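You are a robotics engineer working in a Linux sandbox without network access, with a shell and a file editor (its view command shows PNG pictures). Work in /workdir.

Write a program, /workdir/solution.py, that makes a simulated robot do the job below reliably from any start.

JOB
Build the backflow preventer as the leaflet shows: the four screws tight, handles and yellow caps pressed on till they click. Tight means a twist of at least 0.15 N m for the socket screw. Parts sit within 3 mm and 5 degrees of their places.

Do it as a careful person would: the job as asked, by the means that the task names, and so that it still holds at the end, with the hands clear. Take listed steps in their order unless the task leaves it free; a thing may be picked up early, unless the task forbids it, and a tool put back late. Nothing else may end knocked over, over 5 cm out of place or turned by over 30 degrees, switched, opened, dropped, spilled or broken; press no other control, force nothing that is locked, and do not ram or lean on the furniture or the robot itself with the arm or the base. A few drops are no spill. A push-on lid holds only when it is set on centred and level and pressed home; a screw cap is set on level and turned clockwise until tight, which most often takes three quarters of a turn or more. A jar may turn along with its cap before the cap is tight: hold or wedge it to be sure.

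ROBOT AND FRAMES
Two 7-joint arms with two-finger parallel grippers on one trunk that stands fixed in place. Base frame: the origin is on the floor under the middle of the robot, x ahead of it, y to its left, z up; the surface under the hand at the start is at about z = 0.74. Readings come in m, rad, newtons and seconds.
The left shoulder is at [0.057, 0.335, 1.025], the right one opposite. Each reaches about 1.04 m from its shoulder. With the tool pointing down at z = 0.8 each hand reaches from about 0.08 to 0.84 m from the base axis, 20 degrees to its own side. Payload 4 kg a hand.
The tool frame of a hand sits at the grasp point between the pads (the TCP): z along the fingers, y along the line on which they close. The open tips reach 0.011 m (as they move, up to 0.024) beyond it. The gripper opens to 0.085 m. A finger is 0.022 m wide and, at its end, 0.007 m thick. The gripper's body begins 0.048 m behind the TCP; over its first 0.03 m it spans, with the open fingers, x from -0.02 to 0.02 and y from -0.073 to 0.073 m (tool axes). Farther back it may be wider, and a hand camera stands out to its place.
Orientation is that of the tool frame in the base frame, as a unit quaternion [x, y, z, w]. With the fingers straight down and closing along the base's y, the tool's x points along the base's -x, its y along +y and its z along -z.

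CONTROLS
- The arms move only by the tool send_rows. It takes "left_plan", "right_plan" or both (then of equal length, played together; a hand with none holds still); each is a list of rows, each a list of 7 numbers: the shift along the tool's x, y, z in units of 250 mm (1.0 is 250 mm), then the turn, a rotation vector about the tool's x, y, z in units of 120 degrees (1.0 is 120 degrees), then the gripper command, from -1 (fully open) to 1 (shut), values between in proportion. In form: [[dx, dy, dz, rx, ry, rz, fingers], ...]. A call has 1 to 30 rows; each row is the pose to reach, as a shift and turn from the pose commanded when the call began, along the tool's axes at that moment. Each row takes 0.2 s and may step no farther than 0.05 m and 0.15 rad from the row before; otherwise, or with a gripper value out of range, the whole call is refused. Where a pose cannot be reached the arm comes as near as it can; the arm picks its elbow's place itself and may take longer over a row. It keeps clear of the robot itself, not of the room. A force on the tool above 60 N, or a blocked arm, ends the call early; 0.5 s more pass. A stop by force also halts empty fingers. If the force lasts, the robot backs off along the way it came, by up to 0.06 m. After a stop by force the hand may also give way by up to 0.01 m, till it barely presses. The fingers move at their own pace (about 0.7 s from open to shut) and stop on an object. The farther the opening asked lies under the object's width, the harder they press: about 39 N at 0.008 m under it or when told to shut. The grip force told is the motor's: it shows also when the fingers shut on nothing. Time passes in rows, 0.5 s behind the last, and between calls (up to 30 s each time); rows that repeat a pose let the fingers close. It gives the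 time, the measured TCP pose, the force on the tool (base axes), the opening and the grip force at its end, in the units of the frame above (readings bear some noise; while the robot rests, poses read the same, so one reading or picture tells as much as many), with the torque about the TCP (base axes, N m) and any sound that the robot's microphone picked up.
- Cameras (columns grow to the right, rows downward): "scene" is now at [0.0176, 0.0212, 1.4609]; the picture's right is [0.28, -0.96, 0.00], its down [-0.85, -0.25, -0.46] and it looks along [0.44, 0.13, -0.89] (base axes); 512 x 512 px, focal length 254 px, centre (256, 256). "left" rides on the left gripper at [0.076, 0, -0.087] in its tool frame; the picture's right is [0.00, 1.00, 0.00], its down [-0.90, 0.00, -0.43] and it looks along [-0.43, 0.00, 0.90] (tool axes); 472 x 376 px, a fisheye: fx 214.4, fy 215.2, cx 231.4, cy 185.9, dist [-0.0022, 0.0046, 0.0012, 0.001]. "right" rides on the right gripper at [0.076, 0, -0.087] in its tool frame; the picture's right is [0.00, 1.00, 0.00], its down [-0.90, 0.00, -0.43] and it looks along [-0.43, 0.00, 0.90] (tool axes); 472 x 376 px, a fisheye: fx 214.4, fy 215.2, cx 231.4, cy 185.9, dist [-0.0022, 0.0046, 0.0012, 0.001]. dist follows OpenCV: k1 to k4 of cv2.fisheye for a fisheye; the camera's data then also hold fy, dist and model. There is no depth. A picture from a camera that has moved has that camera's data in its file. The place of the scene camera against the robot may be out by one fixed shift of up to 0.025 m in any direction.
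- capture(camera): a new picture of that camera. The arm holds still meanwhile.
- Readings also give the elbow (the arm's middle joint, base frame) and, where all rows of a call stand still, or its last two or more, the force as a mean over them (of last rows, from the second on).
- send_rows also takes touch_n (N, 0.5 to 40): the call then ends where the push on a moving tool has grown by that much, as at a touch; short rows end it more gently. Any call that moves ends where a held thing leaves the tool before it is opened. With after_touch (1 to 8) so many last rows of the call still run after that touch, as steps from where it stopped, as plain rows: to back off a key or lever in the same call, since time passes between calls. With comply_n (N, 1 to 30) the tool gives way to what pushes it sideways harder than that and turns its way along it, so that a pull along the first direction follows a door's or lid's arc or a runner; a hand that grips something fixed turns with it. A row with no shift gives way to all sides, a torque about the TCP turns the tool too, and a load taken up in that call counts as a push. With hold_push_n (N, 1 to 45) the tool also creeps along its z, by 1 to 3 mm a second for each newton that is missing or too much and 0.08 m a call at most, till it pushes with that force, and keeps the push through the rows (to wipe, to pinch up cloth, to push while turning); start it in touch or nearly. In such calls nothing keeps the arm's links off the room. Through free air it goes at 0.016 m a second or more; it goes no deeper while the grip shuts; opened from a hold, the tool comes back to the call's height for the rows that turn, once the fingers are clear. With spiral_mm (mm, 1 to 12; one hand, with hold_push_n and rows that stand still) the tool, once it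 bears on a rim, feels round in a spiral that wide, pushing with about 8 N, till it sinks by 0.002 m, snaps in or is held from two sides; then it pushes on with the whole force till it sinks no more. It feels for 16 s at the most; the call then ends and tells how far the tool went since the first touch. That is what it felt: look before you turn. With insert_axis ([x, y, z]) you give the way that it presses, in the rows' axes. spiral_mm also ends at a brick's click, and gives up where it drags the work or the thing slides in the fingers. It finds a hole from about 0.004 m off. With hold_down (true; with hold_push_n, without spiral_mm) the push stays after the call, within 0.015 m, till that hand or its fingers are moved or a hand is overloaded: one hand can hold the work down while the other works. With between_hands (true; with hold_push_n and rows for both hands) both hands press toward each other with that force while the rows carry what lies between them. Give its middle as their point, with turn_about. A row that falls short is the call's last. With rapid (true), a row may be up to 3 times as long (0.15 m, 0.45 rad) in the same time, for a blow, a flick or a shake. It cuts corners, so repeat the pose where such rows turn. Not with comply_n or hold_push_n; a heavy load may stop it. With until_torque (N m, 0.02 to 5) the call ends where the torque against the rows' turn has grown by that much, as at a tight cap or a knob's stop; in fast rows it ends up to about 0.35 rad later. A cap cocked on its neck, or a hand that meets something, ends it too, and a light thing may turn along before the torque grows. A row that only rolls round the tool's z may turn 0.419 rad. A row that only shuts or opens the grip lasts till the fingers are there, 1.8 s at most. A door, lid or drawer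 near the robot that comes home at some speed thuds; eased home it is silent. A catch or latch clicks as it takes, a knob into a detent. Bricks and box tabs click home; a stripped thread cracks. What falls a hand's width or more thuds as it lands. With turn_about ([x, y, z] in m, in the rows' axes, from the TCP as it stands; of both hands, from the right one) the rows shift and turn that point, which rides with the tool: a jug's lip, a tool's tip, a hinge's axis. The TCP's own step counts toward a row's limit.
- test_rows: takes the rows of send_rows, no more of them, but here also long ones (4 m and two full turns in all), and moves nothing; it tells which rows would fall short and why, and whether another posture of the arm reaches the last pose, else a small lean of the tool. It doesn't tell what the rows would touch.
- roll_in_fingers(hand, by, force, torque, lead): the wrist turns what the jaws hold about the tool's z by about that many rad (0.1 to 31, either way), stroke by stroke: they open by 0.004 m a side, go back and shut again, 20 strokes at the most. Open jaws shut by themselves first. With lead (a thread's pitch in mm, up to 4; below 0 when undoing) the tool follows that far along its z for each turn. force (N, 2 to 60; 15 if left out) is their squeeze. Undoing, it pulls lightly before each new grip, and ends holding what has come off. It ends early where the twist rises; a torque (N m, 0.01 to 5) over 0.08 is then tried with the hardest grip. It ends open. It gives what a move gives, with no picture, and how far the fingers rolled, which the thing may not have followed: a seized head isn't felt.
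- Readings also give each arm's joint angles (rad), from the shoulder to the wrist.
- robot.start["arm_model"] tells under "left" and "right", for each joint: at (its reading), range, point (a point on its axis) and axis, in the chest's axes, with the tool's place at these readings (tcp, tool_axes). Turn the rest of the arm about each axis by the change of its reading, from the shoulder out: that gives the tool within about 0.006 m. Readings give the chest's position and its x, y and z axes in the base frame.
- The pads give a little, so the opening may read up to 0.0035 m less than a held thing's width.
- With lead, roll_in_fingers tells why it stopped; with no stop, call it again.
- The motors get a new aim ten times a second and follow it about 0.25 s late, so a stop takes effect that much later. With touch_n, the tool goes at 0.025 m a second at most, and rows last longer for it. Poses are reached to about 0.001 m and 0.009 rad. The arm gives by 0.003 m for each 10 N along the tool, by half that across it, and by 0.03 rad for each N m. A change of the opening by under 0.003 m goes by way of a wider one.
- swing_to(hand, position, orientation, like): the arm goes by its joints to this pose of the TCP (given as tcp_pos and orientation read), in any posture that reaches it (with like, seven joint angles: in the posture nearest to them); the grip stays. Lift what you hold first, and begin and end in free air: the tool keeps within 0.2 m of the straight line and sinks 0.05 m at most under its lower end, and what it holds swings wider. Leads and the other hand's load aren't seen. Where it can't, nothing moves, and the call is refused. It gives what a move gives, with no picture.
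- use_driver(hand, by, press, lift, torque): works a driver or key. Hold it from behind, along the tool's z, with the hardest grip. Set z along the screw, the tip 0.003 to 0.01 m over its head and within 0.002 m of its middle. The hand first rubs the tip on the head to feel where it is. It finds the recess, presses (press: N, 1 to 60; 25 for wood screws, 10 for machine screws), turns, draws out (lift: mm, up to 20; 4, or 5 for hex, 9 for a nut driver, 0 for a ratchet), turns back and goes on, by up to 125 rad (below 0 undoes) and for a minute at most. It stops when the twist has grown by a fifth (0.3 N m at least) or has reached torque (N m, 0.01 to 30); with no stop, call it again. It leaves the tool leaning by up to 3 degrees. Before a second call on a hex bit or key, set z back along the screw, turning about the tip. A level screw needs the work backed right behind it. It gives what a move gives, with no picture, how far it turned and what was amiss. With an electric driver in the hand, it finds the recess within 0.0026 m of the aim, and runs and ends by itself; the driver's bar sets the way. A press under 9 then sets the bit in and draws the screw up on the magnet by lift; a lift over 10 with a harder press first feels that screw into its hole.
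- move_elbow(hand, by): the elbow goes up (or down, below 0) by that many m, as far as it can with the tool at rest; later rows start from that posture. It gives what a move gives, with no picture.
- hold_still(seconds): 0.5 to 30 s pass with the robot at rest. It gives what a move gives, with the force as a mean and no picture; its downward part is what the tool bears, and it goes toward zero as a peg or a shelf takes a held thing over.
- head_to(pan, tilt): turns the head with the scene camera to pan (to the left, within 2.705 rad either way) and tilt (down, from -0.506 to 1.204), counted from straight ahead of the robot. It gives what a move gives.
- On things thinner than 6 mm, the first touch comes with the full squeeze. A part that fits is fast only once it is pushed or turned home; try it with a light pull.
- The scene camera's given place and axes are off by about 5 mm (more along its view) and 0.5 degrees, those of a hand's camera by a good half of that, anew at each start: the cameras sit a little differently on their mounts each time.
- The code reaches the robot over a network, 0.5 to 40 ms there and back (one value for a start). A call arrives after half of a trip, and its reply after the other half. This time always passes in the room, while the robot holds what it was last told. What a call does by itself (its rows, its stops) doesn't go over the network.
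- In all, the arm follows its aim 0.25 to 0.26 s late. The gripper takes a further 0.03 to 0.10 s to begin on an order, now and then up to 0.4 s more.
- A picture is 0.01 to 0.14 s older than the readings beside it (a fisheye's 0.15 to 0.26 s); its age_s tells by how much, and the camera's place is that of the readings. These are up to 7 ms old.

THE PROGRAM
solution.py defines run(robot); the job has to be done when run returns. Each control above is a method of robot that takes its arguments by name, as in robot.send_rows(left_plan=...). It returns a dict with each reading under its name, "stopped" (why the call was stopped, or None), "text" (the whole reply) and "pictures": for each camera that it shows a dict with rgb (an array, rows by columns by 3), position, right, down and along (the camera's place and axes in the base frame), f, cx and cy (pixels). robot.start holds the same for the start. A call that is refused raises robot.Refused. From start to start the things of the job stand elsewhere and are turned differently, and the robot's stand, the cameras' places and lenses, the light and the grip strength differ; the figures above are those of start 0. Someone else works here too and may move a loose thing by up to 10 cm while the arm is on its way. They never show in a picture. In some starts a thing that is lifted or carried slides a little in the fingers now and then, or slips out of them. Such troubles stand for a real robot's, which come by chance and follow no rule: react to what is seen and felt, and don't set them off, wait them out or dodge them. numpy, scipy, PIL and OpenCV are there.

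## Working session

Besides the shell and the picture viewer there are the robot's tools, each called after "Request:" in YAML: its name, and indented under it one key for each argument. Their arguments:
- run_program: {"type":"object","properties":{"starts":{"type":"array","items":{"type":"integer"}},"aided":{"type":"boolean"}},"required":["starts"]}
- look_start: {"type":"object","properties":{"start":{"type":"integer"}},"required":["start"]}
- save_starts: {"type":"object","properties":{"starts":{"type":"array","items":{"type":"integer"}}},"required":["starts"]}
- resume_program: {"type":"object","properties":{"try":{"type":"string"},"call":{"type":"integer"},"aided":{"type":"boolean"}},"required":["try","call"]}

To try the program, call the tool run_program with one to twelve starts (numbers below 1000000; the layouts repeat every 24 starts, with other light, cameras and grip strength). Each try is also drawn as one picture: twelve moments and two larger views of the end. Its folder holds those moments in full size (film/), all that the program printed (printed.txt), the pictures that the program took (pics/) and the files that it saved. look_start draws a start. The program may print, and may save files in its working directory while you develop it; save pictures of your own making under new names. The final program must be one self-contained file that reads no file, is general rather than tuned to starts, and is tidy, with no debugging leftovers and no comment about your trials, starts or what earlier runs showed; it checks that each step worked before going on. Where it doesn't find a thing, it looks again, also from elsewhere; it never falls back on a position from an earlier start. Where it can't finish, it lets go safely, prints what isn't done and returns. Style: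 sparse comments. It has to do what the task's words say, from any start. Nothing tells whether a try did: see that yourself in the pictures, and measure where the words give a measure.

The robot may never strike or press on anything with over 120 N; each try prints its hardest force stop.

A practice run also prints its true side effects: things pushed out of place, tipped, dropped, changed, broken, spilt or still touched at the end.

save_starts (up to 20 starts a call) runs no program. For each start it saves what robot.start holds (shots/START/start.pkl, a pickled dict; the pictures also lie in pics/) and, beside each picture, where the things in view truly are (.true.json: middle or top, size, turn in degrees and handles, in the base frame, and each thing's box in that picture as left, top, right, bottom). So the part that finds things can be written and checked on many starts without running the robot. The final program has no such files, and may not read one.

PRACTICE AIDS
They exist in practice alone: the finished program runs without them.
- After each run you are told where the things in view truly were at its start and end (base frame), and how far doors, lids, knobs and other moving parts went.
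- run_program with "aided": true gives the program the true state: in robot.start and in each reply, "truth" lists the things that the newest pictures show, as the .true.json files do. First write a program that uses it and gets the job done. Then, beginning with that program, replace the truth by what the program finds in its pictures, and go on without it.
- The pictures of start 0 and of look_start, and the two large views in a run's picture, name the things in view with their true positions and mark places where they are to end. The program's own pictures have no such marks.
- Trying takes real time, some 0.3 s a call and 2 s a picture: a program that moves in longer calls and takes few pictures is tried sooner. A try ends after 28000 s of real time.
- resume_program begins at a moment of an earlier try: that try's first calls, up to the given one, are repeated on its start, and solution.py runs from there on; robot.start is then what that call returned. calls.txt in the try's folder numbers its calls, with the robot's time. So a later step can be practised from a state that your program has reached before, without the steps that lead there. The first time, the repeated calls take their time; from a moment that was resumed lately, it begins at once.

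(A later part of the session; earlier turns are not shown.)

```bash
cd /workdir && ls && wc -l src/*.py && cat src/g_job.py
```

```text
__pycache__
cache
dev
o1.txt
o2.txt
pics
runs
shots
solution.py
src
start0
v
w1.png
w2.png
   204 src/a_geometry.py
    33 src/b_models.py
   173 src/c_vision.py
   277 src/d_arm.py
   568 src/e_finding.py
   203 src/f_planning.py
   828 src/g_job.py
  2286 total


# ---------------------------------------------------------------- the bench

class Bench:
    """What is known of the things on the bench, and what to do next with them."""

    def __init__(self, arms, body, leaflet):
        self.arms, self.body, self.table = arms, body, body @ at(z=-FLANGE_HEIGHT)
        self.area = self.table @ at(-90, -70)
        self.leaflet = plane(leaflet @ spin(y=LEAFLET_LEAN - PI / 2) @ at(165, 0), 165, 300, 7).reshape(-1, 3)
        self.loose, self.fitted, self.before, self.failures, self.tried = [], [], [], [], []
        self.clutter = self.unseen = np.zeros((0, 3))
        self.mishap = self.area[:3, 3]

    def built(self):
        return [(BODY, self.body)] + [part.placed for part in self.fitted]

    def stock(self, kind):
        return [part for part in self.loose if part.kind is kind]

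    def open_places(self, kind):
        places = [self.body @ at(x, y, kind.home) for x, y in kind.places]
        return [place for place in places
                if not any(part.kind is kind and distance(part.pose, place) < 12 for part in self.fitted)]

    def needed(self, kind):
        return len(self.open_places(kind)) if kind.places else 1

    def lacks(self, kind):
        return len(self.stock(kind)) < self.needed(kind)

    def known(self, without=None):
        return np.vstack([apply(self.body, BODY_POINTS)]
                         + [part.points for part in self.loose + self.fitted if part is not without])

    def surroundings(self, centre, without=None):
        clouds = np.vstack([self.known(without), self.leaflet]), self.clutter, self.unseen
        return Surroundings(self.table[2, 3], clouds, centre[:3, 3], self.failures)

    def take_stock(self, views, kinds):
        """Finds the standing parts of these kinds. Those known before are kept if they show, or if too few do."""
        views = [view.without(self.built()) for view in views]
        found = find_standing(views, [kind for kind in kinds if self.needed(kind)], self.area)
        kept = [part for part in self.loose if part.kind not in kinds or likeness(views, part.kind, part.pose)[0] > 0.2]
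        parts, self.loose = distinct(kept + found + self.loose), []
        for part in parts:
            if self.lacks(part.kind):
                self.loose.append(part)
                log('   found', part.kind.name, '%.2f' % getattr(part, 'score', 0), part.pose[:3, 3], '%.0f' % np.degrees(heading(part.pose)))  #D

    def map_clutter(self, views):
        views = [view.without([part.placed for part in self.loose]) for view in views]
        self.before = views[:8]
        self.clutter = find_clutter([view.without(self.built()) for view in views], self.area)
        feet = self.clutter[self.clutter[:, 2] < self.table[2, 3] + 10][::3]
        feet = feet[KDTree(self.known()[:, :2]).query(feet[:, :2])[0] > 12]
        self.unseen = np.vstack([feet + height * UP for height in (22, 43, 64, 85)])

    def add_found(self, part):
        """Takes note of a part that was looked for, if it was found. It may happen to sit in its place."""
        if part:
            footprint = KDTree(part.points[:, :2])
            self.clutter, self.unseen = (cloud[footprint.query(cloud[:, :2])[0] > 6]
                                         for cloud in (self.clutter, self.unseen))
            place = next(filter(part.sits_at, self.open_places(part.kind)), None)
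            if place is None or part.kind.clicks:
                self.loose.append(part)
            else:
                self.fitted.append(Part(part.kind, place))

    def ledges(self):
        """The heights above the flange at which a fallen part may lie on the body."""
        return (-12, 2, 11) + (34,) * any(part.kind.shape is COVER for part in self.fitted)

    def strays(self, sightings, kind):
        """The sightings that are not of a known part, best first. Those that were followed up before count less."""
        def merit(part):
            tries = sum(other.kind is kind and math.dist(other.middle, part.middle) < 12 for other in self.tried)
            return part.score * part.weight ** 0.15 * 0.7 ** tries

        return distinct(sorted(sightings, key=merit, reverse=True),
                        [part for part in self.loose + self.fitted if part.kind is kind])

    def find_lost(self, views, kind):
        """Rough sightings of a lost part, on the body and on the bench. The other parts are found anew."""
        self.take_stock(views, [other for other in (BLOCK, *KINDS.values()) if other is not kind])
        others = [part.placed for part in self.loose]
        guesses = leaning_poses(views, kind, self.mishap, self.built() + others) if kind.props else []
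        views = [view.without(others) for view in views]
        plausible = partial(plausibility, views, table=self.table[2, 3], built=self.built())
        ledges = [(self.body @ at(-10, 0, z), 55, 190) for z in self.ledges()]
        found = find_lying(views, self.before, kind, ledges, self.built(), 1, 3, plausible, guesses)
        views, before = ([view.without(self.built()) for view in some] for some in (views, self.before))
        found += find_lying(views, before, kind, [(self.area, *AREA)], [], 0, 30, plausible)
        for part in found:
            part.score *= 1 - 0.3 * ramp(math.hypot(*(part.middle - self.mishap)[:2]), 60, 220)
        return self.strays(found, kind)

    def find_exactly(self, views, rough):
        """The part that close views show about here, if any. It most likely lies flat on the table."""
        kind, built = rough.kind, self.built()
        x, y, _ = apply(inverse(self.body), rough.middle)
        heights = [z - FLANGE_HEIGHT for z in (0, 9, 18, 27)] + [*self.ledges()] * int(abs(x) < 75 and abs(y) < 200)
        reach = 30 + np.abs(kind.shape.hull).max()
        areas = [(self.body @ at(x, y, z), reach, reach) for z in heights]
        plausible = partial(plausibility, views, table=self.table[2, 3], built=built)
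        others = built + [part.placed for part in self.loose if distance(part.pose, rough.pose) < 100]
        flat = find_lying(views, [], kind, areas[:1], others, 0, 3, plausible)
        propped = [replace(part, score=0.8 * part.score)
                   for part in find_lying(views, [], kind, areas, others, 1, 3, plausible, [rough.pose])]
        found = self.strays(flat + propped, kind)
        log('   sightings', *['\n      %s %.2f/%.0f %s %.2f' % ('flat' if p in flat else 'prop', p.score, p.weight, p.middle.round(1), p.pose[2, 2]) for p in sorted(flat + propped, key=lambda p: -p.score * p.weight ** 0.15)[:5]])  #D
        if found and found[0].score > 0.25:
            return Part(kind, settled(found[0].pose, kind, self.table[2, 3]), examined=True)
        return None

    def overhead(self, poses, load):
        """The poses, raised till the hand and its load pass over what is near them."""
        cloud = np.vstack([self.known(), self.clutter, self.unseen])
        raised = []
        for pose in poses:
            foot, clear = pose[2, 3] - 25, self.table[2, 3] + CRUISE
            if load:
                shape = load.part.kind.shape
                foot = min(foot, shape.lowest(pose @ load.held))
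                if lean(pose) < 0.35:
                    away = np.linalg.norm(cloud[:, :2] - pose[:2, 3], axis=1) - np.abs(shape.hull[:, :2]).max() - 30
                    clear = np.clip(np.max(cloud[:, 2] + 18 - 0.6 * np.maximum(away, 0)), self.table[2, 3] + 45, clear)
            raised.append(shifted(pose, max(clear - foot, 0) * UP))
        return raised

    def grasps(self, part, *choices, without=None):
        return grasps(self.arms, part, self.built(), self.surroundings(part.pose, without or part), *choices)

    def releases(self, kind, grips, without=None):
        return [releases(self.arms, kind, place, self.surroundings(place, without), grips)
                for place in self.open_places(kind)]

    def plan(self, kind, current):
        """The next part of this kind, where it goes (None: out of its corner) and how."""
        parts, places = self.stock(kind), self.open_places(kind)
        part = next((part for part in parts if not part.upright or part.pose[2, 3] > self.table[2, 3] + 30), None)
        if part is None:
            puts = self.releases(kind, kind.plain_grips)
            picks = [self.grasps(part, kind.plain_grips) for part in parts]
            options = [[combine(pick, put, current) for put in puts] for pick in picks]
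            costs = np.minimum([[option.cost for option in row] for row in options], 30)
            i, j = min(zip(*linear_sum_assignment(costs)), key=lambda pair: costs[pair])
            part = parts[i]
            if costs[i, j] < 10:
                return part, places[j], options[i][j]
        grips, picks = self.all_ways(part)
        if part.upright:
            puts = self.releases(kind, grips, part)
            choices = [(place, combine(picks, put, current)) for place, put in zip(places, puts)]
            if best_choice(choices)[1].cost > 12 + kind.rest:
                choices += self.relays(part, grips, picks, puts, current)
        else:
            choices = self.rightings(part, picks, current)
        place, option = best_choice(choices + self.drags(part, picks))
        if option.cost == math.inf:
            self.loose.remove(part)
            raise Failed(f"no hand can take a {kind.name} to its place")
        return part, place, option

    def all_ways(self, part):
        """The grips worth a thought on an awkward part, and their picks."""
        every = part.kind.grips + (part.kind.side_grips if not part.upright else [])
        picks = self.grasps(part, every, (14, 7))
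        good = best_grips(picks, 16)
        return [grip for grip in every if grip.plain or grip in good], picks

    def drags(self, part, picks):
        """The way to draw a low part out of its corner, if it is hard to take there."""
        if cheapest(picks.values()).cost <= 10 or part.top[2] > self.table[2, 3] + 31.5:
            return []
        drag = best_drag(self.arms, part, self.surroundings(part.pose, part))
        return [(None, replace(drag, cost=drag.cost + (18 if part.upright else 35)))]

    def free_spots(self, part):
        """Spots in front of the body with the most room round them."""
        cloud = np.vstack([self.known(part), self.clutter])
        spots = [self.table @ at(x, y) for x, y in product(range(TABLE_EDGE + 55, -80, 15), range(-135, 136, 15))]
        room = KDTree(cloud[:, :2]).query([spot[:2, 3] for spot in spots])[0]
        merit = np.minimum(room, 70) - [0.08 * math.hypot(spot[0, 3] - 450, spot[1, 3]) for spot in spots]
        chosen = []
        for k in np.argsort(-merit):
            if room[k] > 25 and all(distance(spots[k], other) > 45 for other in chosen):
                chosen.append(spots[k])
        return chosen[:3]

    def on_table(self, kind, pose):
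        return apply(inverse(self.body) @ pose, kind.shape.hull)[:, 0].min() > TABLE_EDGE + 22

    def relays(self, part, grips, picks, puts, current):
        """Free spots on the bench where a hand can leave the part for a better grip."""
        kind, choices = part.kind, []
        for spot, yaw in product(self.free_spots(part), [0] if kind.round else np.arange(6) * PI / 6):
            there = self.grasps(Part(kind, spot @ at(yaw=yaw)), grips, without=part)
            first = combine(picks, there, current, 0.3)
            second = cheapest(combine(there, put, first.arm) for put in puts)
            choices.append((spot @ at(yaw=yaw), replace(first, cost=first.cost + second.cost + 3)))
        return [choice for choice in choices if self.on_table(kind, choice[0])]

    def rightings(self, part, picks, current):
        """Free spots where a hand can stand a toppled part up, or else lay it down so that this can be done next."""
        kind, spots = part.kind, []
        for spot in self.free_spots(part):
            around = self.surroundings(spot, part)
            spots += [(pose, k, around) for k, pose in enumerate(spot @ at(yaw=k * PI / 6) for k in range(12))
                      if self.on_table(kind, pose) and around.cost(kind.shape, [pose @ at(z=1)]) < 10]

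        def puts(stance, grips):
            count = 12 if abs(stance[2, 2]) < 0.5 else 1 if kind.round else 6
            return [(spot @ stance, around, releases(self.arms, kind, spot @ stance, around, grips))
                    for spot, k, around in spots if k < count]

        def suited(stance, count):
            return best_grips(picks, count, lambda grip: setting_cost(kind, grip, stance))

        choices = [(place, combine(picks, put, current, extra=6 * lean(place)))
                   for landing in kind.landings for place, _, put in puts(landing, suited(landing, 24))]
        for drop, fall in product((0, 5), range(1, len(kind.stances))):
            stance, (goals, grips) = at(z=drop) @ kind.stances[fall][0], righting_step(kind, fall)
            rest = 2 + drop + 47 * (goals is not kind.landings)
            if best_choice(choices)[1].cost > rest + 16 + 6 * bool(kind.leans):
                later = [put for goal in goals for put in puts(goal, grips)]
                for place, around, put in puts(stance, suited(stance, 6)):
                    first = combine(picks, put, current, 0.5)
                    if first.cost < math.inf:
                        there = grasps(self.arms, Part(kind, at(z=-drop) @ place), self.built(), around, grips)
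                        second = min(combine(there, last, first.arm).cost + 6 * lean(end) * (rest < 47)
                                     for end, _, last in later)
                        choices.append((place, replace(first, cost=first.cost + min(second, 40) + rest)))
        return choices

    def later_cost(self, part):
        """How hard a part would be to take from where it is, once the cover and the handles are on."""
        finished = copy(self)
        finished.fitted = [Part(KINDS[name], place) for name in ("cover", "handle")[:1 + part.kind.clicks]
                           for place in self.open_places(KINDS[name])]
        cost = cheapest(finished.grasps(part, part.kind.plain_grips).values()).cost
        return cost if cost <= 10 else cheapest(finished.grasps(part, part.kind.grips, (14, 7)).values()).cost

    def early_moves(self):
        """Moves to free spots for the parts that the work would shut in."""
        body, checked = KDTree(apply(self.body, BODY_POINTS)), []
        for _ in range(20):
            part = next((part for part in self.loose if part not in checked and body.query(part.middle)[0] < 70
                         and part.kind.name in ("screw", "handle", "cap")), None)
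            if part is None:
< truncated lines 276-523 >
...ept Failed:
            self.bench.loose.remove(part)
            self.bench.failures.append(grasp)
            raise

    def pick(self, part, option):
        arm = option.arm
        grasp = self.approach(part, option, option.width + option.margin)
        self.close_on(part, option, grasp)
        held = inverse(arm.pose) @ part.pose
        held[1, 3] -= apply(held, part.kind.middle)[1]
        arm.load = Load(part, held, option.width)
        self.bench.loose.remove(part)
        if part.kind.rest and abs(part.pose[2, 3] - self.bench.table[2, 3] - part.kind.rest) < 3:
            self.bench.clutter = np.vstack([self.bench.clutter, part.points])
        lifted = shifted(arm.pose, 3 * UP)
        arm.follow([lifted] + between(lifted, grasp @ inverse(option.grasp) @ option.leave, 8), 0)

    def carry(self, place, lift, doubt=False):
        """Takes the held part to lift above place; returns the tool's pose that has it in place."""
        arm, load = self.arm, self.arm.load
        if doubt and load.part.kind is KEY:
            self.sight_key()
        self.travel(arm, shifted(place @ inverse(load.held), lift * UP))
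        slid = find_slide(arm.look(), arm.pose, load) if doubt and load.part.kind is not KEY else None
        if slid is not None:
            log('SLID')  #D
            load.held = slid
            way = way_down(load.part.kind, place @ inverse(slid))
            cost = self.bench.surroundings(place).cost(hand_shape(load.width + 7), way) + posture_cost(arm, way[:2])
            if cost == math.inf:
                raise Failed(f"the {load.part.kind.name} has slid in the fingers")
            arm.move(shifted(way[0], lift * UP), 5)
        return place @ inverse(load.held)

    def release(self):
        arm = self.arm
        arm.relax()
        load, arm.load = arm.load, None
        arm.fingers(load.width + 7)
        arm.level(arm.pose[2, 3] + 45, 6, 2)

    def set_down(self, place):
        part = self.arm.load.part
        self.arm.touch_down(shifted(self.carry(place, 20), -8 * UP), 2)
        self.release()
        self.bench.add_found(self.examine(Part(part.kind, place)))

    def insert(self, place):
        kind = self.arm.load.part.kind
        if not any(self.probe(place, self.carry(place, kind.hover + 8, doubt), probes)
                   for doubt, probes in ((False, NEAR), (True, NEAR + FAR))):
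            raise Failed(f"the {kind.name} does not go in")
        self.release()

    def probe(self, place, release, probes):
        """Lowers the held part, feeling round for the way wherever it meets a rim; tells whether it got home."""
        arm, load, kind = self.arm, self.arm.load, self.arm.load.part.kind
        tips = apply(inverse(load.held), [(x, 0, fingertip(load.width)) for x in (-11, 11)])
        overhang = max(0, -tips[:, 2].min())
        arm.heard = ""

        def height():
            return (arm.pose @ load.held)[2, 3] - place[2, 3]

        def push(line, start, end, force):
            lifts = np.linspace(start, end, math.ceil((start - end) / 1.5) + 1)
            arm.follow([shifted(line, lift * UP) for lift in lifts], 1, touch_n=force)
            log('   push %.1f' % height(), ((arm.pose @ load.held) - place)[:2, 3], arm.force, arm.heard)  #D

        def home(line):
            if not kind.clicks:
                push(line, height() - 1, -5, 6)
                return height() < 1.6 + overhang
            for depth, force in ((-5, 15), (-9, 25)):
                if "snap" not in arm.heard and height() > depth + 2 and (force < 20 or height() < 4):
                    push(line, height() - 1, depth, force)
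                    arm.call(self.robot.hold_still, seconds=0.5)
            return "snap" in arm.heard

        arm.move(shifted(release, (kind.entry + 2) * UP), 5, touch_n=5, settle=0)
        barrier = max(kind.entry, height() - 2.5)
        for aside in apply(at(yaw=heading(release)), probes):
            line = shifted(release, aside)
            push(line, barrier + 1.5, barrier - 2.4, 4)
            if height() < barrier - 1.2 or "snap" in arm.heard:
                if home(line):
                    return True
                barrier = height()
            elif height() > barrier + 0.7:
                barrier = height()
        arm.relax()
        arm.level(arm.pose[2, 3] + kind.hover + 8 - height(), 4)
        return False

    def drag(self, part, option):
        arm = option.arm
        press = self.approach(part, option, option.width)
        self.bench.loose.remove(part)
        self.bench.failures.append(press)
        self.feel_along(between(arm.pose, shifted(press, 3 * UP), 5))
        arm.touch_down(shifted(press, -4 * UP), 1)
        shift = (option.release - option.grasp)[:3, 3]
        down = shifted(press, (arm.pose[2, 3] - press[2, 3] - 1.3) * UP)
        arm.follow([down] + between(down, shifted(down, shift), 3), 0)
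        arm.level(arm.pose[2, 3] + 6)
        arm.move(arm.pose @ at(z=-LOOK_BACK), 10)
        self.bench.add_found(self.examine(Part(part.kind, shifted(part.pose, 0.7 * shift))))

    def confirm(self, part):
        """Checks by sight that a part which went home by feel has stayed there."""
        view, built = self.arm.look(), self.bench.built()
        rise = fit([view], part.kind.shape, lambda n: part.pose @ at(*n), [0.3, 0.3, 4], (5, 3, 2, 1.5), built)[2]
        match = view.match(part.kind.shape, part.pose @ at(z=rise), built)
        log('   inspect', part.kind.name, '%.2f %.1f' % (match, rise))  #D
        if match < 0.2 or rise > 3:
            seen = self.examine(part)
            if seen and not seen.sits_at(part.pose, 2):
                self.bench.add_found(seen)
                raise Failed(f"the {part.kind.name} is not in its place")

    def advance(self, part, place, option):
        """Takes a part to a place on the body or the bench; with no place, out of its corner."""
        kind = part.kind
        log('PLAN', kind.name, option.arm.side, 'cost %.1f' % option.cost, 'tilt %.2f' % lean(option.grasp), 'w %.0f+%.0f' % (option.width, option.margin), (inverse(self.bench.body) @ part.pose)[:3, 3], '->', place if place is None else (inverse(self.bench.body) @ place)[:3, 3], 'tilt %.2f' % lean(option.release))  #D
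        if place is None:
            return self.drag(part, option)
        self.pick(part, option)
        turn = heading(inverse(place) @ option.release @ self.arm.load.held)
        place = place @ at(yaw=turn if kind.round else PI * round(turn / PI))
        if place[2, 2] < 0.99 or place[2, 3] < self.bench.table[2, 3] + 30:
            return self.set_down(place)
        self.insert(place)
        part.pose = place
        if not kind.clicks:
            self.confirm(part)
        self.bench.fitted.append(part)

    def let_go(self):
        """Puts back what the hand still holds, and lifts the hand clear."""
        arm = self.arm
        for _ in range(2):
            with suppress(Failed):
                arm.relax()
                if arm.load and arm.load.part.kind is KEY:
                    self.insert(arm.load.part.pose)
                elif arm.load:
                    self.set_down(arm.load.part.pose)
        with suppress(Failed):
            if arm.load:
                arm.touch_down(shifted(arm.pose, -300 * UP), 5)
                self.release()
            self.rise()

    def persist(self, step, *arguments, tries=3):
        for left in reversed(range(tries)):
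            try:
                return step(*arguments)
            except Failed as trouble:
                log('TROUBLE', trouble)  #D
                self.bench.mishap = self.arm.pose[:3, 3]
                self.let_go()
                if not left or isinstance(trouble, Lost):
                    raise

    def fit_next(self, kind):
        """Fits one part, after as many searches and moves on the bench as that takes."""
        bench = self.bench
        count = bench.needed(kind)
        for _ in range(6):
            self.search(kind)
            if bench.needed(kind) == count:
                self.advance(*bench.plan(kind, self.arm))
            if bench.needed(kind) < count:
                return
        raise Failed(f"a {kind.name} could not be fitted")

    # -- screws

    def take_head(self, screw):
        arm, start = self.bench.driving_pose(screw, self.arm)
        log('HEAD', arm.side, 'tilt %.2f' % lean(start), start[:3, 3])  #D
        self.use(arm)
        arm.aim_fingers(19)
        self.travel(arm, shifted(start, 20 * UP))
        self.feel_along(between(arm.pose, start, 5))
        return start

    def twist(self, start, torque):
        """One stroke of the fingers; tells whether the screw resisted with this torque."""
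        arm = self.arm
        arm.align(start, (0, 0, 20), 0.8)
        arm.fingers(0)
        gripped = arm.gap > 9
        if gripped:
            arm.roll(STROKE, until_torque=torque)
        resisted = bool(arm.stopped)
        log('   twist', torque, resisted, arm.torque[2], arm.reply[arm.side + '_grip_force'])  #D
        arm.fingers(19)
        if not gripped:
            raise Failed("the fingers missed a screw's head")
        arm.move(start, settle=0)
        return resisted

    def run_down(self, screw):
        start, lead = self.take_head(screw), PITCH * STROKE / (2 * PI)
        seated = self.bench.body[2, 3] + SEATED
        while screw.pose[2, 3] > seated + lead:
            self.arm.align(start, (0, 0, 20), 0.8)
            self.arm.ratchet(3, STROKE, lead)
            screw.pose, start = shifted(screw.pose, -3 * lead * UP), shifted(start, -3 * lead * UP)
        if not any(self.twist(start, SNUG) for _ in range(15)):
            raise Failed("a screw does not come down")
        screw.pose[2, 3] = seated
        log('   snug', true_screw(self, screw))  #D

    def tighten_by_hand(self, screw):
        start = self.take_head(screw)
        tight = any(self.twist(start, TIGHT) for _ in range(3))
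        log('   by hand', tight, true_screw(self, screw))  #D
        return tight

    def take_key(self, screws):
        self.search(BLOCK)
        block = self.bench.stock(BLOCK)[0]
        key = block.pose @ KEY_PLACE
        option = self.bench.key_hold(key, screws)
        arm, hold = option.arm, option.grasp
        log('KEY', arm.side, 'cost %.1f' % option.cost, 'tilt %.2f' % lean(hold))  #D
        self.approach(block, replace(option, grasp=key @ hold), option.width + option.margin)
        key = block.pose @ KEY_PLACE
        x, y, yaw = fit([arm.look()], KEY_BAR, lambda n: key @ at(n[0], n[1], 0, n[2]) @ BAR_ON_KEY, [3, 3, 0.05],
                        (5, 4, 3, 2, 1.5))
        log('   bar', np.array([x, y, np.degrees(yaw)]), key[:3, 3])  #D
        key = key @ at(x, y, 0, yaw)
        self.close_on(block, option, key @ hold)
        key = key @ at(yaw=heading(hold))
        held = inverse(arm.pose) @ key
        held[1, 3] -= (held @ BAR_ON_KEY)[1, 3]
        arm.load = Load(Part(KEY, key), held, option.width)
        arm.move(shifted(arm.pose, 48 * UP), 4)

    def sight_key(self):
        """Shows the held key to the other hand's camera, to find how it lies in the fingers."""
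        arm, load = self.arm, self.arm.load
        other = next(other for other in self.arms if other is not arm)
        station = at(480, 0, self.bench.table[2, 3] + CRUISE, PI)
        self.travel(arm, station @ inverse(load.held))
        other.aim_fingers(OPEN)
        other.glide(station @ tool((0, 110 * arm.sign, 110), -arm.sign * PI / 2, 0.9))
        view = other.look().without([(Shape(jaws(arm.gap)), arm.pose)])
        other.glide(other.rest_pose())
        load.held = find_key(view, arm.pose, load.held)

    def key_stroke(self, line, head):
        """Sets the key on the head and turns it under a light push. Tells whether it dropped in and the screw
        resisted; None if the head was not felt."""
        arm, held = self.arm, self.arm.load.held

        def tip():
            return (arm.pose @ held)[:3, 3]

        arm.move(shifted(line, (tip()[2] - head) * UP), 10, settle=0)
        arm.touch_down(shifted(line, -8 * UP), 1.5)
        met = tip()[2] - head
        if not -6 < met < 2.5:
            log('   key missed', '%.1f' % met, arm.force)  #D
            return None
        arm.move(shifted(arm.pose, -1.5 * UP), settle=0)
        arm.follow([turned(arm.pose, tip(), -turn * UP) for turn in np.linspace(0, KEY_STROKE, 15)[1:]], 1,
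                   until_torque=KEY_TIGHT)
        resisted, end = bool(arm.stopped), tip()[2] - head
        log('   key', '%.1f %.1f' % (met, end), (tip() - (line @ held)[:3, 3])[:2], arm.force, resisted, '%.2f' % wrapped(heading(line) - heading(arm.pose)), arm.torque[2])  #D
        eased = turned(arm.pose, tip(), 0.09 * UP)
        arm.follow([eased, eased, shifted(eased, 4 * UP), shifted(eased, (7 - end) * UP)], 0)
        return resisted and end < -2

    def turn_key(self, screw):
        start = key_on(self.arm, screw) @ at(yaw=KEY_STROKE / 2)
        for doubt, probes in ((False, NEAR[:4]), (True, NEAR[:6]), (True, NEAR), (True, NEAR)):
            line = self.carry(start, 18, doubt)
            for aside in apply(at(yaw=heading(line)), probes):
                tight = self.key_stroke(shifted(line, aside), start[2, 3])
                if tight:
                    return log('   key tight', true_screw(self, screw))  #D
                    return
                if tight is None:
                    break
        raise Failed("a screw did not come tight")

    def tighten_with_key(self, screws):
        self.take_key(screws)
        for screw in screws:
            self.turn_key(screw)
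        self.insert(self.arm.load.part.pose)

    def tighten(self):
        bench = self.bench
        screws = [min((part for part in bench.fitted if part.kind.shape is SCREW),
                      key=lambda part: distance(part.pose, bench.body @ at(*hole))) for hole in SCREW_HOLES]
        for screw in screws:
            self.persist(self.run_down, screw)
        if not all(self.persist(self.tighten_by_hand, screw) for screw in screws):
            self.persist(self.tighten_with_key, screws)
        self.tight = True

    def build(self):
        self.survey()
        for move in self.bench.early_moves():
            with suppress(Failed):
                self.persist(self.advance, *move, tries=1)
        for kind in KINDS.values():
            while self.bench.needed(kind):
                self.persist(self.fit_next, kind, tries=8)
            if kind.shape is SCREW:
                self.tighten()


def run(robot):
    job = Job(robot)
    try:
        job.build()
    except Exception as trouble:
        left = [kind.name for kind in KINDS.values() if not job.bench or job.bench.needed(kind)]
        print(f"Not done: {trouble}. Still to fit: {', '.join(left)}." + " The screws are not tight." * (not job.tight))
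        if job.arm:
            job.let_go()
    with suppress(Failed):
        job.use(None)
```

```bash
cd /workdir && cat dev/z1.py dev/z2.py dev/build.sh; diff -r src v/src_033 && echo same
```

```text
from w6 import *
def full(run,t,done,loose):
    B=survey(run); B.fitted=[Part(KINDS[n],p) for n in done for p in B.open_places(KINDS[n])]
    g=[p for p in B.loose if p.kind.name=='gasket'][0]; B.clutter=np.vstack([B.clutter,g.points])
    B.loose=[p for p in B.loose if p.kind is BLOCK or loose(p)]
    return B
if __name__=='__main__':
    K=KINDS['cap']
    B=full('033_start82',0,('seat','poppet','gasket','cover','screw','handle'),lambda p:p.kind is K)
    print([(p.kind.name,p.pose[:3,3]) for p in B.loose])
    B.loose=[p for p in B.loose if p.kind is BLOCK or min(np.linalg.norm((inverse(B.body)@p.pose)[:2,3]-q) for q in ((-223.8,20.6),(-167.7,-26.3)))>10]+[Part(K,at(225.5,119.3,740))]
    print([(p.kind.name,p.pose[:3,3]) for p in B.loose])
    p=posed(K,(369.42,10.46,747.39),(0.53,-0.85,0)); B.add_found(p)
    print([(inverse(B.body)@s)[:2,3] for s in B.free_spots(p)])
    grips,picks=B.all_ways(p)
    for land in K.landings:
        gs=[g for g in K.grips+K.side_grips if setting_cost(K,g,land)<math.inf and setting_cost(K,g,K.stances[1][0])<math.inf]
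        print('landing',land[2,3],len(gs),sorted((round(picks[a,g].cost,1),a.side[0],round(lean(picks[a,g].grasp),2),round(g.cost,1)) for g in gs for a in B.arms if picks[a,g].cost<math.inf)[:12])
    for place,o in sorted(B.rightings(p,picks,None),key=lambda c:c[1].cost)[:5]: print((inverse(B.body)@place)[:3,3],place[:3,2],o.cost)
from z1 import *
K=KINDS['cap']
B=full('033_start82',0,('seat','poppet','gasket','cover','screw','handle'),lambda p:False)
print('tilt -0.79 (camera up) / +0.79: number of 24 yaws feasible, reach only : with surroundings<10; rows x, cols y')
for tilt in (-0.79,0.79,-1.18):
  print(tilt,'     ',*['%6d'%y for y in range(-240,241,60)])
  for x in range(-245,-80,30):
    row=[]
    for y in range(-240,241,60):
        spot=B.table@at(x,y); S=B.surroundings(spot); n=m=0
        for k in range(24):
            g=tool(spot[:3,3]+12*UP,k*PI/12,tilt)@at(z=-24)
            if min(posture_cost(a,way_out(g)[:2]) for a in B.arms)<math.inf:
                n+=1; m+=S.cost(hand_shape(30),way_out(g))<10
        row.append('%3d:%-2d'%(n,m))
    print('   ',x,*row,flush=True)
goals,grips=righting_step(K,1)
print([(round(lean(K.stances[1][0]@g.pose),2),round(lean(g.pose)*-np.sign(g.pose[2,0]),2),round(g.cost,1)) for g in grips])
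cd /workdir; cat src/*.py $1 dev/debug.py > solution.py; python3 -m py_compile solution.py
same
```

```bash
cd /workdir && sed -n 272,530p src/g_job.py
```

```text
            for arm in self.arms:
                ahead = arm.azimuth(head) + PI
                roll = wrapped(2 * (ahead - math.atan2(dome[1], dome[0]))) / 2
                poses[arm] = tool(head, ahead, -tilt) @ at(z=-20.5, yaw=roll - STROKE / 2)
            able = [arm for arm in self.arms if arm.spare_reach(shifted(poses[arm], 20 * UP)) > 0]
            if able:
                arm = current if current in able else max(able, key=lambda a: a.spare_reach(poses[a]))
                return arm, poses[arm]
        raise Failed("a screw is out of reach")

    def key_hold(self, key, screws):
        """The arm and the tool's pose on the key that reach it and all these screws."""
        options = []
        for arm, tilt in product(self.arms, (0, 0.15, 0.3, 0.45, 0.6)):
            hold = tool((0, 0, 108), 0, -tilt)
            facing = at(yaw=PI * (math.cos(heading(key) - arm.azimuth(key[:3, 3])) > 0))
            poses = [key @ facing @ at(z=lift) @ hold for lift in (0, 50)]
            poses += [key_on(arm, screw) @ at(z=lift, yaw=side * KEY_STROKE / 2) @ hold
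                      for screw in screws for side in (-1, 0, 1) for lift in (0, 18)]
            options.append(Option(posture_cost(arm, poses) + 4 * tilt, arm, facing @ hold, 16, 18))
        option = cheapest(options)
        if option.cost == math.inf:
            raise Failed("no hand can take the key to the screws")
        return option


def key_on(arm, screw):
    return at(*screw.top, arm.azimuth(screw.top) + PI)


# ---------------------------------------------------------------- the job

OFFSETS = 0, 40, -40
PITCH = 1.25
SEATED = -8.5
STROKE, KEY_STROKE = 1.35, 1.3
SNUG, TIGHT, KEY_TIGHT = 0.1, 0.19, 0.25
NEAR = [(0, 0, 0)] * 2 + around(0.9, 0)[::2] + around(1.6, 0)
FAR = [(side * x, y, 0) for x in (2.6, 3.8, 5, 6.2) for side in (1, -1) for y in (0, 1.3, -1.3)]


class Job:
    def __init__(self, robot):
        self.robot = robot
        self.arms = [Arm(robot, "left"), Arm(robot, "right")]
        self.arm = self.scout = self.guess = self.bench = None
        self.tight = False

    # -- moving about

    def rise(self):
        arm = self.arm
        if arm.stuck:
            arm.untangle()
        height = self.bench.overhead([arm.pose], arm.load)[0][2, 3] if self.bench else 0
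        if arm.pose[2, 3] < height - 5:
            arm.level(height, 18)

    def use(self, arm):
        if self.arm not in (arm, None):
            self.rise()
            self.arm.glide(self.arm.rest_pose())
        self.arm = arm

    def feel_along(self, poses, force=5, settle=0):
        """Moves gently; what stops the hand is kept in mind."""
        arm, start = self.arm, self.arm.pose
        for _ in range(3):
            arm.follow(poses, settle, touch_n=force)
            if not arm.stopped or distance(arm.pose, poses[-1]) < 1.2:
                return
            if np.linalg.norm(arm.force) > 0.6 * force:
                break
            poses = poses[min(range(len(poses)), key=lambda k: distance(poses[k], arm.pose)):]
        if np.linalg.norm(arm.force) < 4:
            ahead = (poses[-1] - arm.pose)[:3, 3]
            arm.move(shifted(arm.pose, 1.5 * ahead / np.linalg.norm(ahead)))
        if np.linalg.norm(arm.force) > 2.5:
            log('   contact', arm.force, arm.torque, apply(inverse(arm.pose), arm.contact()[-1]))  #D
            self.bench.clutter = np.vstack([self.bench.clutter, arm.contact()])
        back = start[:3, 3] - arm.pose[:3, 3]
        arm.move(shifted(arm.pose, back * min(30 / max(np.linalg.norm(back), 1), 1)), 8)
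        raise Failed("something is in the hand's way")

    def travel(self, arm, goal):
        self.use(arm)
        self.rise()
        way = self.bench.overhead(arm.across(arm.pulled_in(goal), 25 if arm.load else 40), arm.load)
        down = [arm.pulled_in(pose) for pose in between(way[-1], goal, 12)]
        try:
            arm.follow([arm.pulled_in(pose) for pose in way], 0)
            arm.raise_elbow()
            if arm.load:
                arm.follow(down)
            else:
                self.feel_along(down, 7, 2)
        except Failed:
            self.bench.failures.append(goal)
            raise

    # -- looking

    def view_from(self, arm, pose):
        self.use(arm)
        arm.glide(pose)
        return arm.look()

    def sweep(self, offset):
        """Pictures of the whole bench: its front, the body and what lies behind it."""
        arm = self.scout
        self.use(arm)
        self.rise()
        rows = [y + offset for y in (170, -20, -220)][::arm.sign]
        spots = ([(-210, y, 190, -0.15) for y in rows] + [(-70, y, 190, -0.2) for y in rows[::-1]]
                 + [(-30, side * 110 * arm.sign - 20 + offset, 200, -0.55) for side in (1, -1)])
        arm.aim_fingers(OPEN)
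        return [self.view_from(arm, self.guess @ tool(spot[:3], PI, spot[3]) @ frame(-CAMERA)) for spot in spots]

    def circle(self, arm, body):
        """Pictures of the flange from all sides."""
        ahead = arm.azimuth(body[:3, 3]) - heading(body)
        spots = ((180, -0.3, -30, -90, 75), (250, 0, -10, -20, 55), (180, -0.1, -35, 0, 55), (110, 0, -10, 10, 55),
                 (50, 0, -10, -10, 60), (140, -0.2, -25, 90, 75), (180, -0.2, -150, 100, 150))
        return [self.view_from(arm, body @ tool((x, y * arm.sign, z), ahead + math.radians(yaw) * arm.sign, tilt))
                for yaw, tilt, x, y, z in spots]

    def spot_body(self):
        for head in (None, (0.0, 0.9), (0.5, 0.9), (-0.5, 0.9)):
            if head:
                self.robot.head_to(pan=head[0], tilt=head[1])
            score, body = find_body(View(self.robot.capture(camera="scene")["pictures"]["scene"]))
            log('body', '%.2f' % score, body[:3, 3])  #D
            if score > 0.15:
                return body
        raise Failed("the body was not found")

    def survey(self):
        for arm in self.arms:
            arm.move(shifted(arm.pose, (-60, 0, 40)))
            arm.unfold()
        guess = self.spot_body()
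        first, second = sorted(self.arms, key=lambda arm: np.linalg.norm(arm.shoulder - guess[:3, 3]))
        self.scout, self.guess = first, guess
        for offset in OFFSETS:
            views = self.sweep(offset)
            score, body = find_flange(views[3:], guess)
            log('flange', '%.2f' % score, body[:3, 3])  #D
            if score > 0.15:
                break
        else:
            raise Failed("the body's flange was not found")
        close = self.circle(first, body)
        body = calibrate(views[3:] + close, body, first.mount, [10, 10, 5, 0.05])
        others = self.circle(second, body)
        calibrate(others, body, second.mount, [0.5, 0.5, 0.5, 0.005])
        log('calibrated', body[:3, 3], '%.2f' % np.degrees(heading(body)), first.mount * [1, 1, 1, 1e3, 1e3, 1e3], second.mount * [1, 1, 1, 1e3, 1e3, 1e3])  #D
        if abs(body[2, 3] - FLANGE_HEIGHT - TABLE) < 3:
            body[2, 3] = TABLE + FLANGE_HEIGHT
        self.bench = Bench(self.arms, body, find_leaflet(views[3:], body))
        views += close + others[-1:]
        self.bench.take_stock(views, [BLOCK, *KINDS.values()])
        self.bench.map_clutter(views)

    def examine(self, rough):
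        """Looks at a part closely from several sides; returns it as it lies, if it is there."""
        bench, views = self.bench, []
        around = bench.surroundings(rough.pose)
        for turn in (-2.1, -0.7, 0.7, 2.1):
            option = best_view(self.arms, rough, turn, bench.built(), around, self.arm)
            if option.cost < 25:
                option.arm.aim_fingers(OPEN)
                self.travel(option.arm, option.grasp)
                views.append(option.arm.look())
        found = bench.find_exactly(views, rough) if views else None
        log('EXAMINED', rough.kind.name, len(views), found and (found.middle, found.pose[:3, 2]), truth(self, rough))  #D
        return found

    def search(self, kind):
        """Looks over the bench and the body for parts of this kind that have fallen or been moved."""
        bench = self.bench
        for offset in OFFSETS:
            if bench.lacks(kind) and kind is BLOCK:
                bench.take_stock(self.sweep(offset), [kind])
            elif bench.lacks(kind):
                for rough in bench.find_lost(self.sweep(offset), kind)[:3]:
                    log('SIGHTING', kind.name, '%.2f' % rough.score, rough.middle, rough.pose[:3, 2])  #D
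                    if bench.lacks(kind):
                        bench.add_found(self.examine(rough))
                        bench.tried.append(rough)
        if bench.lacks(kind):
            raise Lost(f"a {kind.name} was not found")

    def look_closely(self, part):
        """Finds a standing part anew in a picture from close by; returns how it has moved."""
        if part.examined:
            return np.eye(4)
        view, built = self.arm.look(), self.bench.built()
        if hidden(part.spots, view.eye, built) > 0.5:
            log('   close look: hidden')  #D
            return np.eye(4)
        seen = refine([view], part.kind, part.pose, (6, 4, 3, 2, 1.5), built)
        log('   close look', '%.2f' % seen.score, (seen.pose - part.pose)[:2, 3], '%.1f' % np.degrees(heading(seen.pose) - heading(part.pose)))  #D
        if max(seen.score, 0.6 * view.match(*seen.placed, built)) < 0.25 or distance(seen.pose, part.pose) > 4:
            self.bench.loose.remove(part)
            raise Failed(f"the {part.kind.name} is not where it was")
        moved, part.pose = seen.pose @ inverse(part.pose), seen.pose
        return moved

    # -- one part

    def approach(self, part, option, gap):
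        """Brings the hand before the part; returns the grasp as a close look corrects it."""
        self.use(option.arm)
        option.arm.aim_fingers(gap)
        self.travel(option.arm, option.grasp @ at(z=-LOOK_BACK))
        return self.look_closely(part) @ option.grasp

    def close_on(self, part, option, grasp):
        arm = self.arm
        try:
            self.feel_along(between(arm.pose, grasp, 5))
            arm.align(grasp, (0, 0, 20), 0.8)
            arm.fingers(0)
            if not -4.5 < arm.gap - option.width < 2:
                log('   gap', arm.gap)  #D
                arm.fingers(option.width + option.margin)
                arm.move(grasp @ at(z=-LOOK_BACK), 8)
                raise Failed(f"the fingers missed the {part.kind.name}")
        except Failed:
            self.bench.loose.remove(part)
            self.bench.failures.append(grasp)
            raise

    def pick(self, part, option):
        arm = option.arm
        grasp = self.approach(part, option, option.width + option.margin)
        self.close_on(part, option, grasp)
        held = inverse(arm.pose) @ part.pose
        held[1, 3] -= apply(held, part.kind.middle)[1]
        arm.load = Load(part, held, option.width)
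        self.bench.loose.remove(part)
        if part.kind.rest and abs(part.pose[2, 3] - self.bench.table[2, 3] - part.kind.rest) < 3:
            self.bench.clutter = np.vstack([self.bench.clutter, part.points])
        lifted = shifted(arm.pose, 3 * UP)
        arm.follow([lifted] + between(lifted, grasp @ inverse(option.grasp) @ option.leave, 8), 0)

    def carry(self, place, lift, doubt=False):
        """Takes the held part to lift above place; returns the tool's pose that has it in place."""
        arm, load = self.arm, self.arm.load
        if doubt and load.part.kind is KEY:
            self.sight_key()
        self.travel(arm, shifted(place @ inverse(load.held), lift * UP))
        slid = find_slide(arm.look(), arm.pose, load) if doubt and load.part.kind is not KEY else None
        if slid is not None:
            log('SLID')  #D
            load.held = slid
            way = way_down(load.part.kind, place @ inverse(slid))
            cost = self.bench.surroundings(place).cost(hand_shape(load.width + 7), way) + posture_cost(arm, way[:2])
            if cost == math.inf:
```

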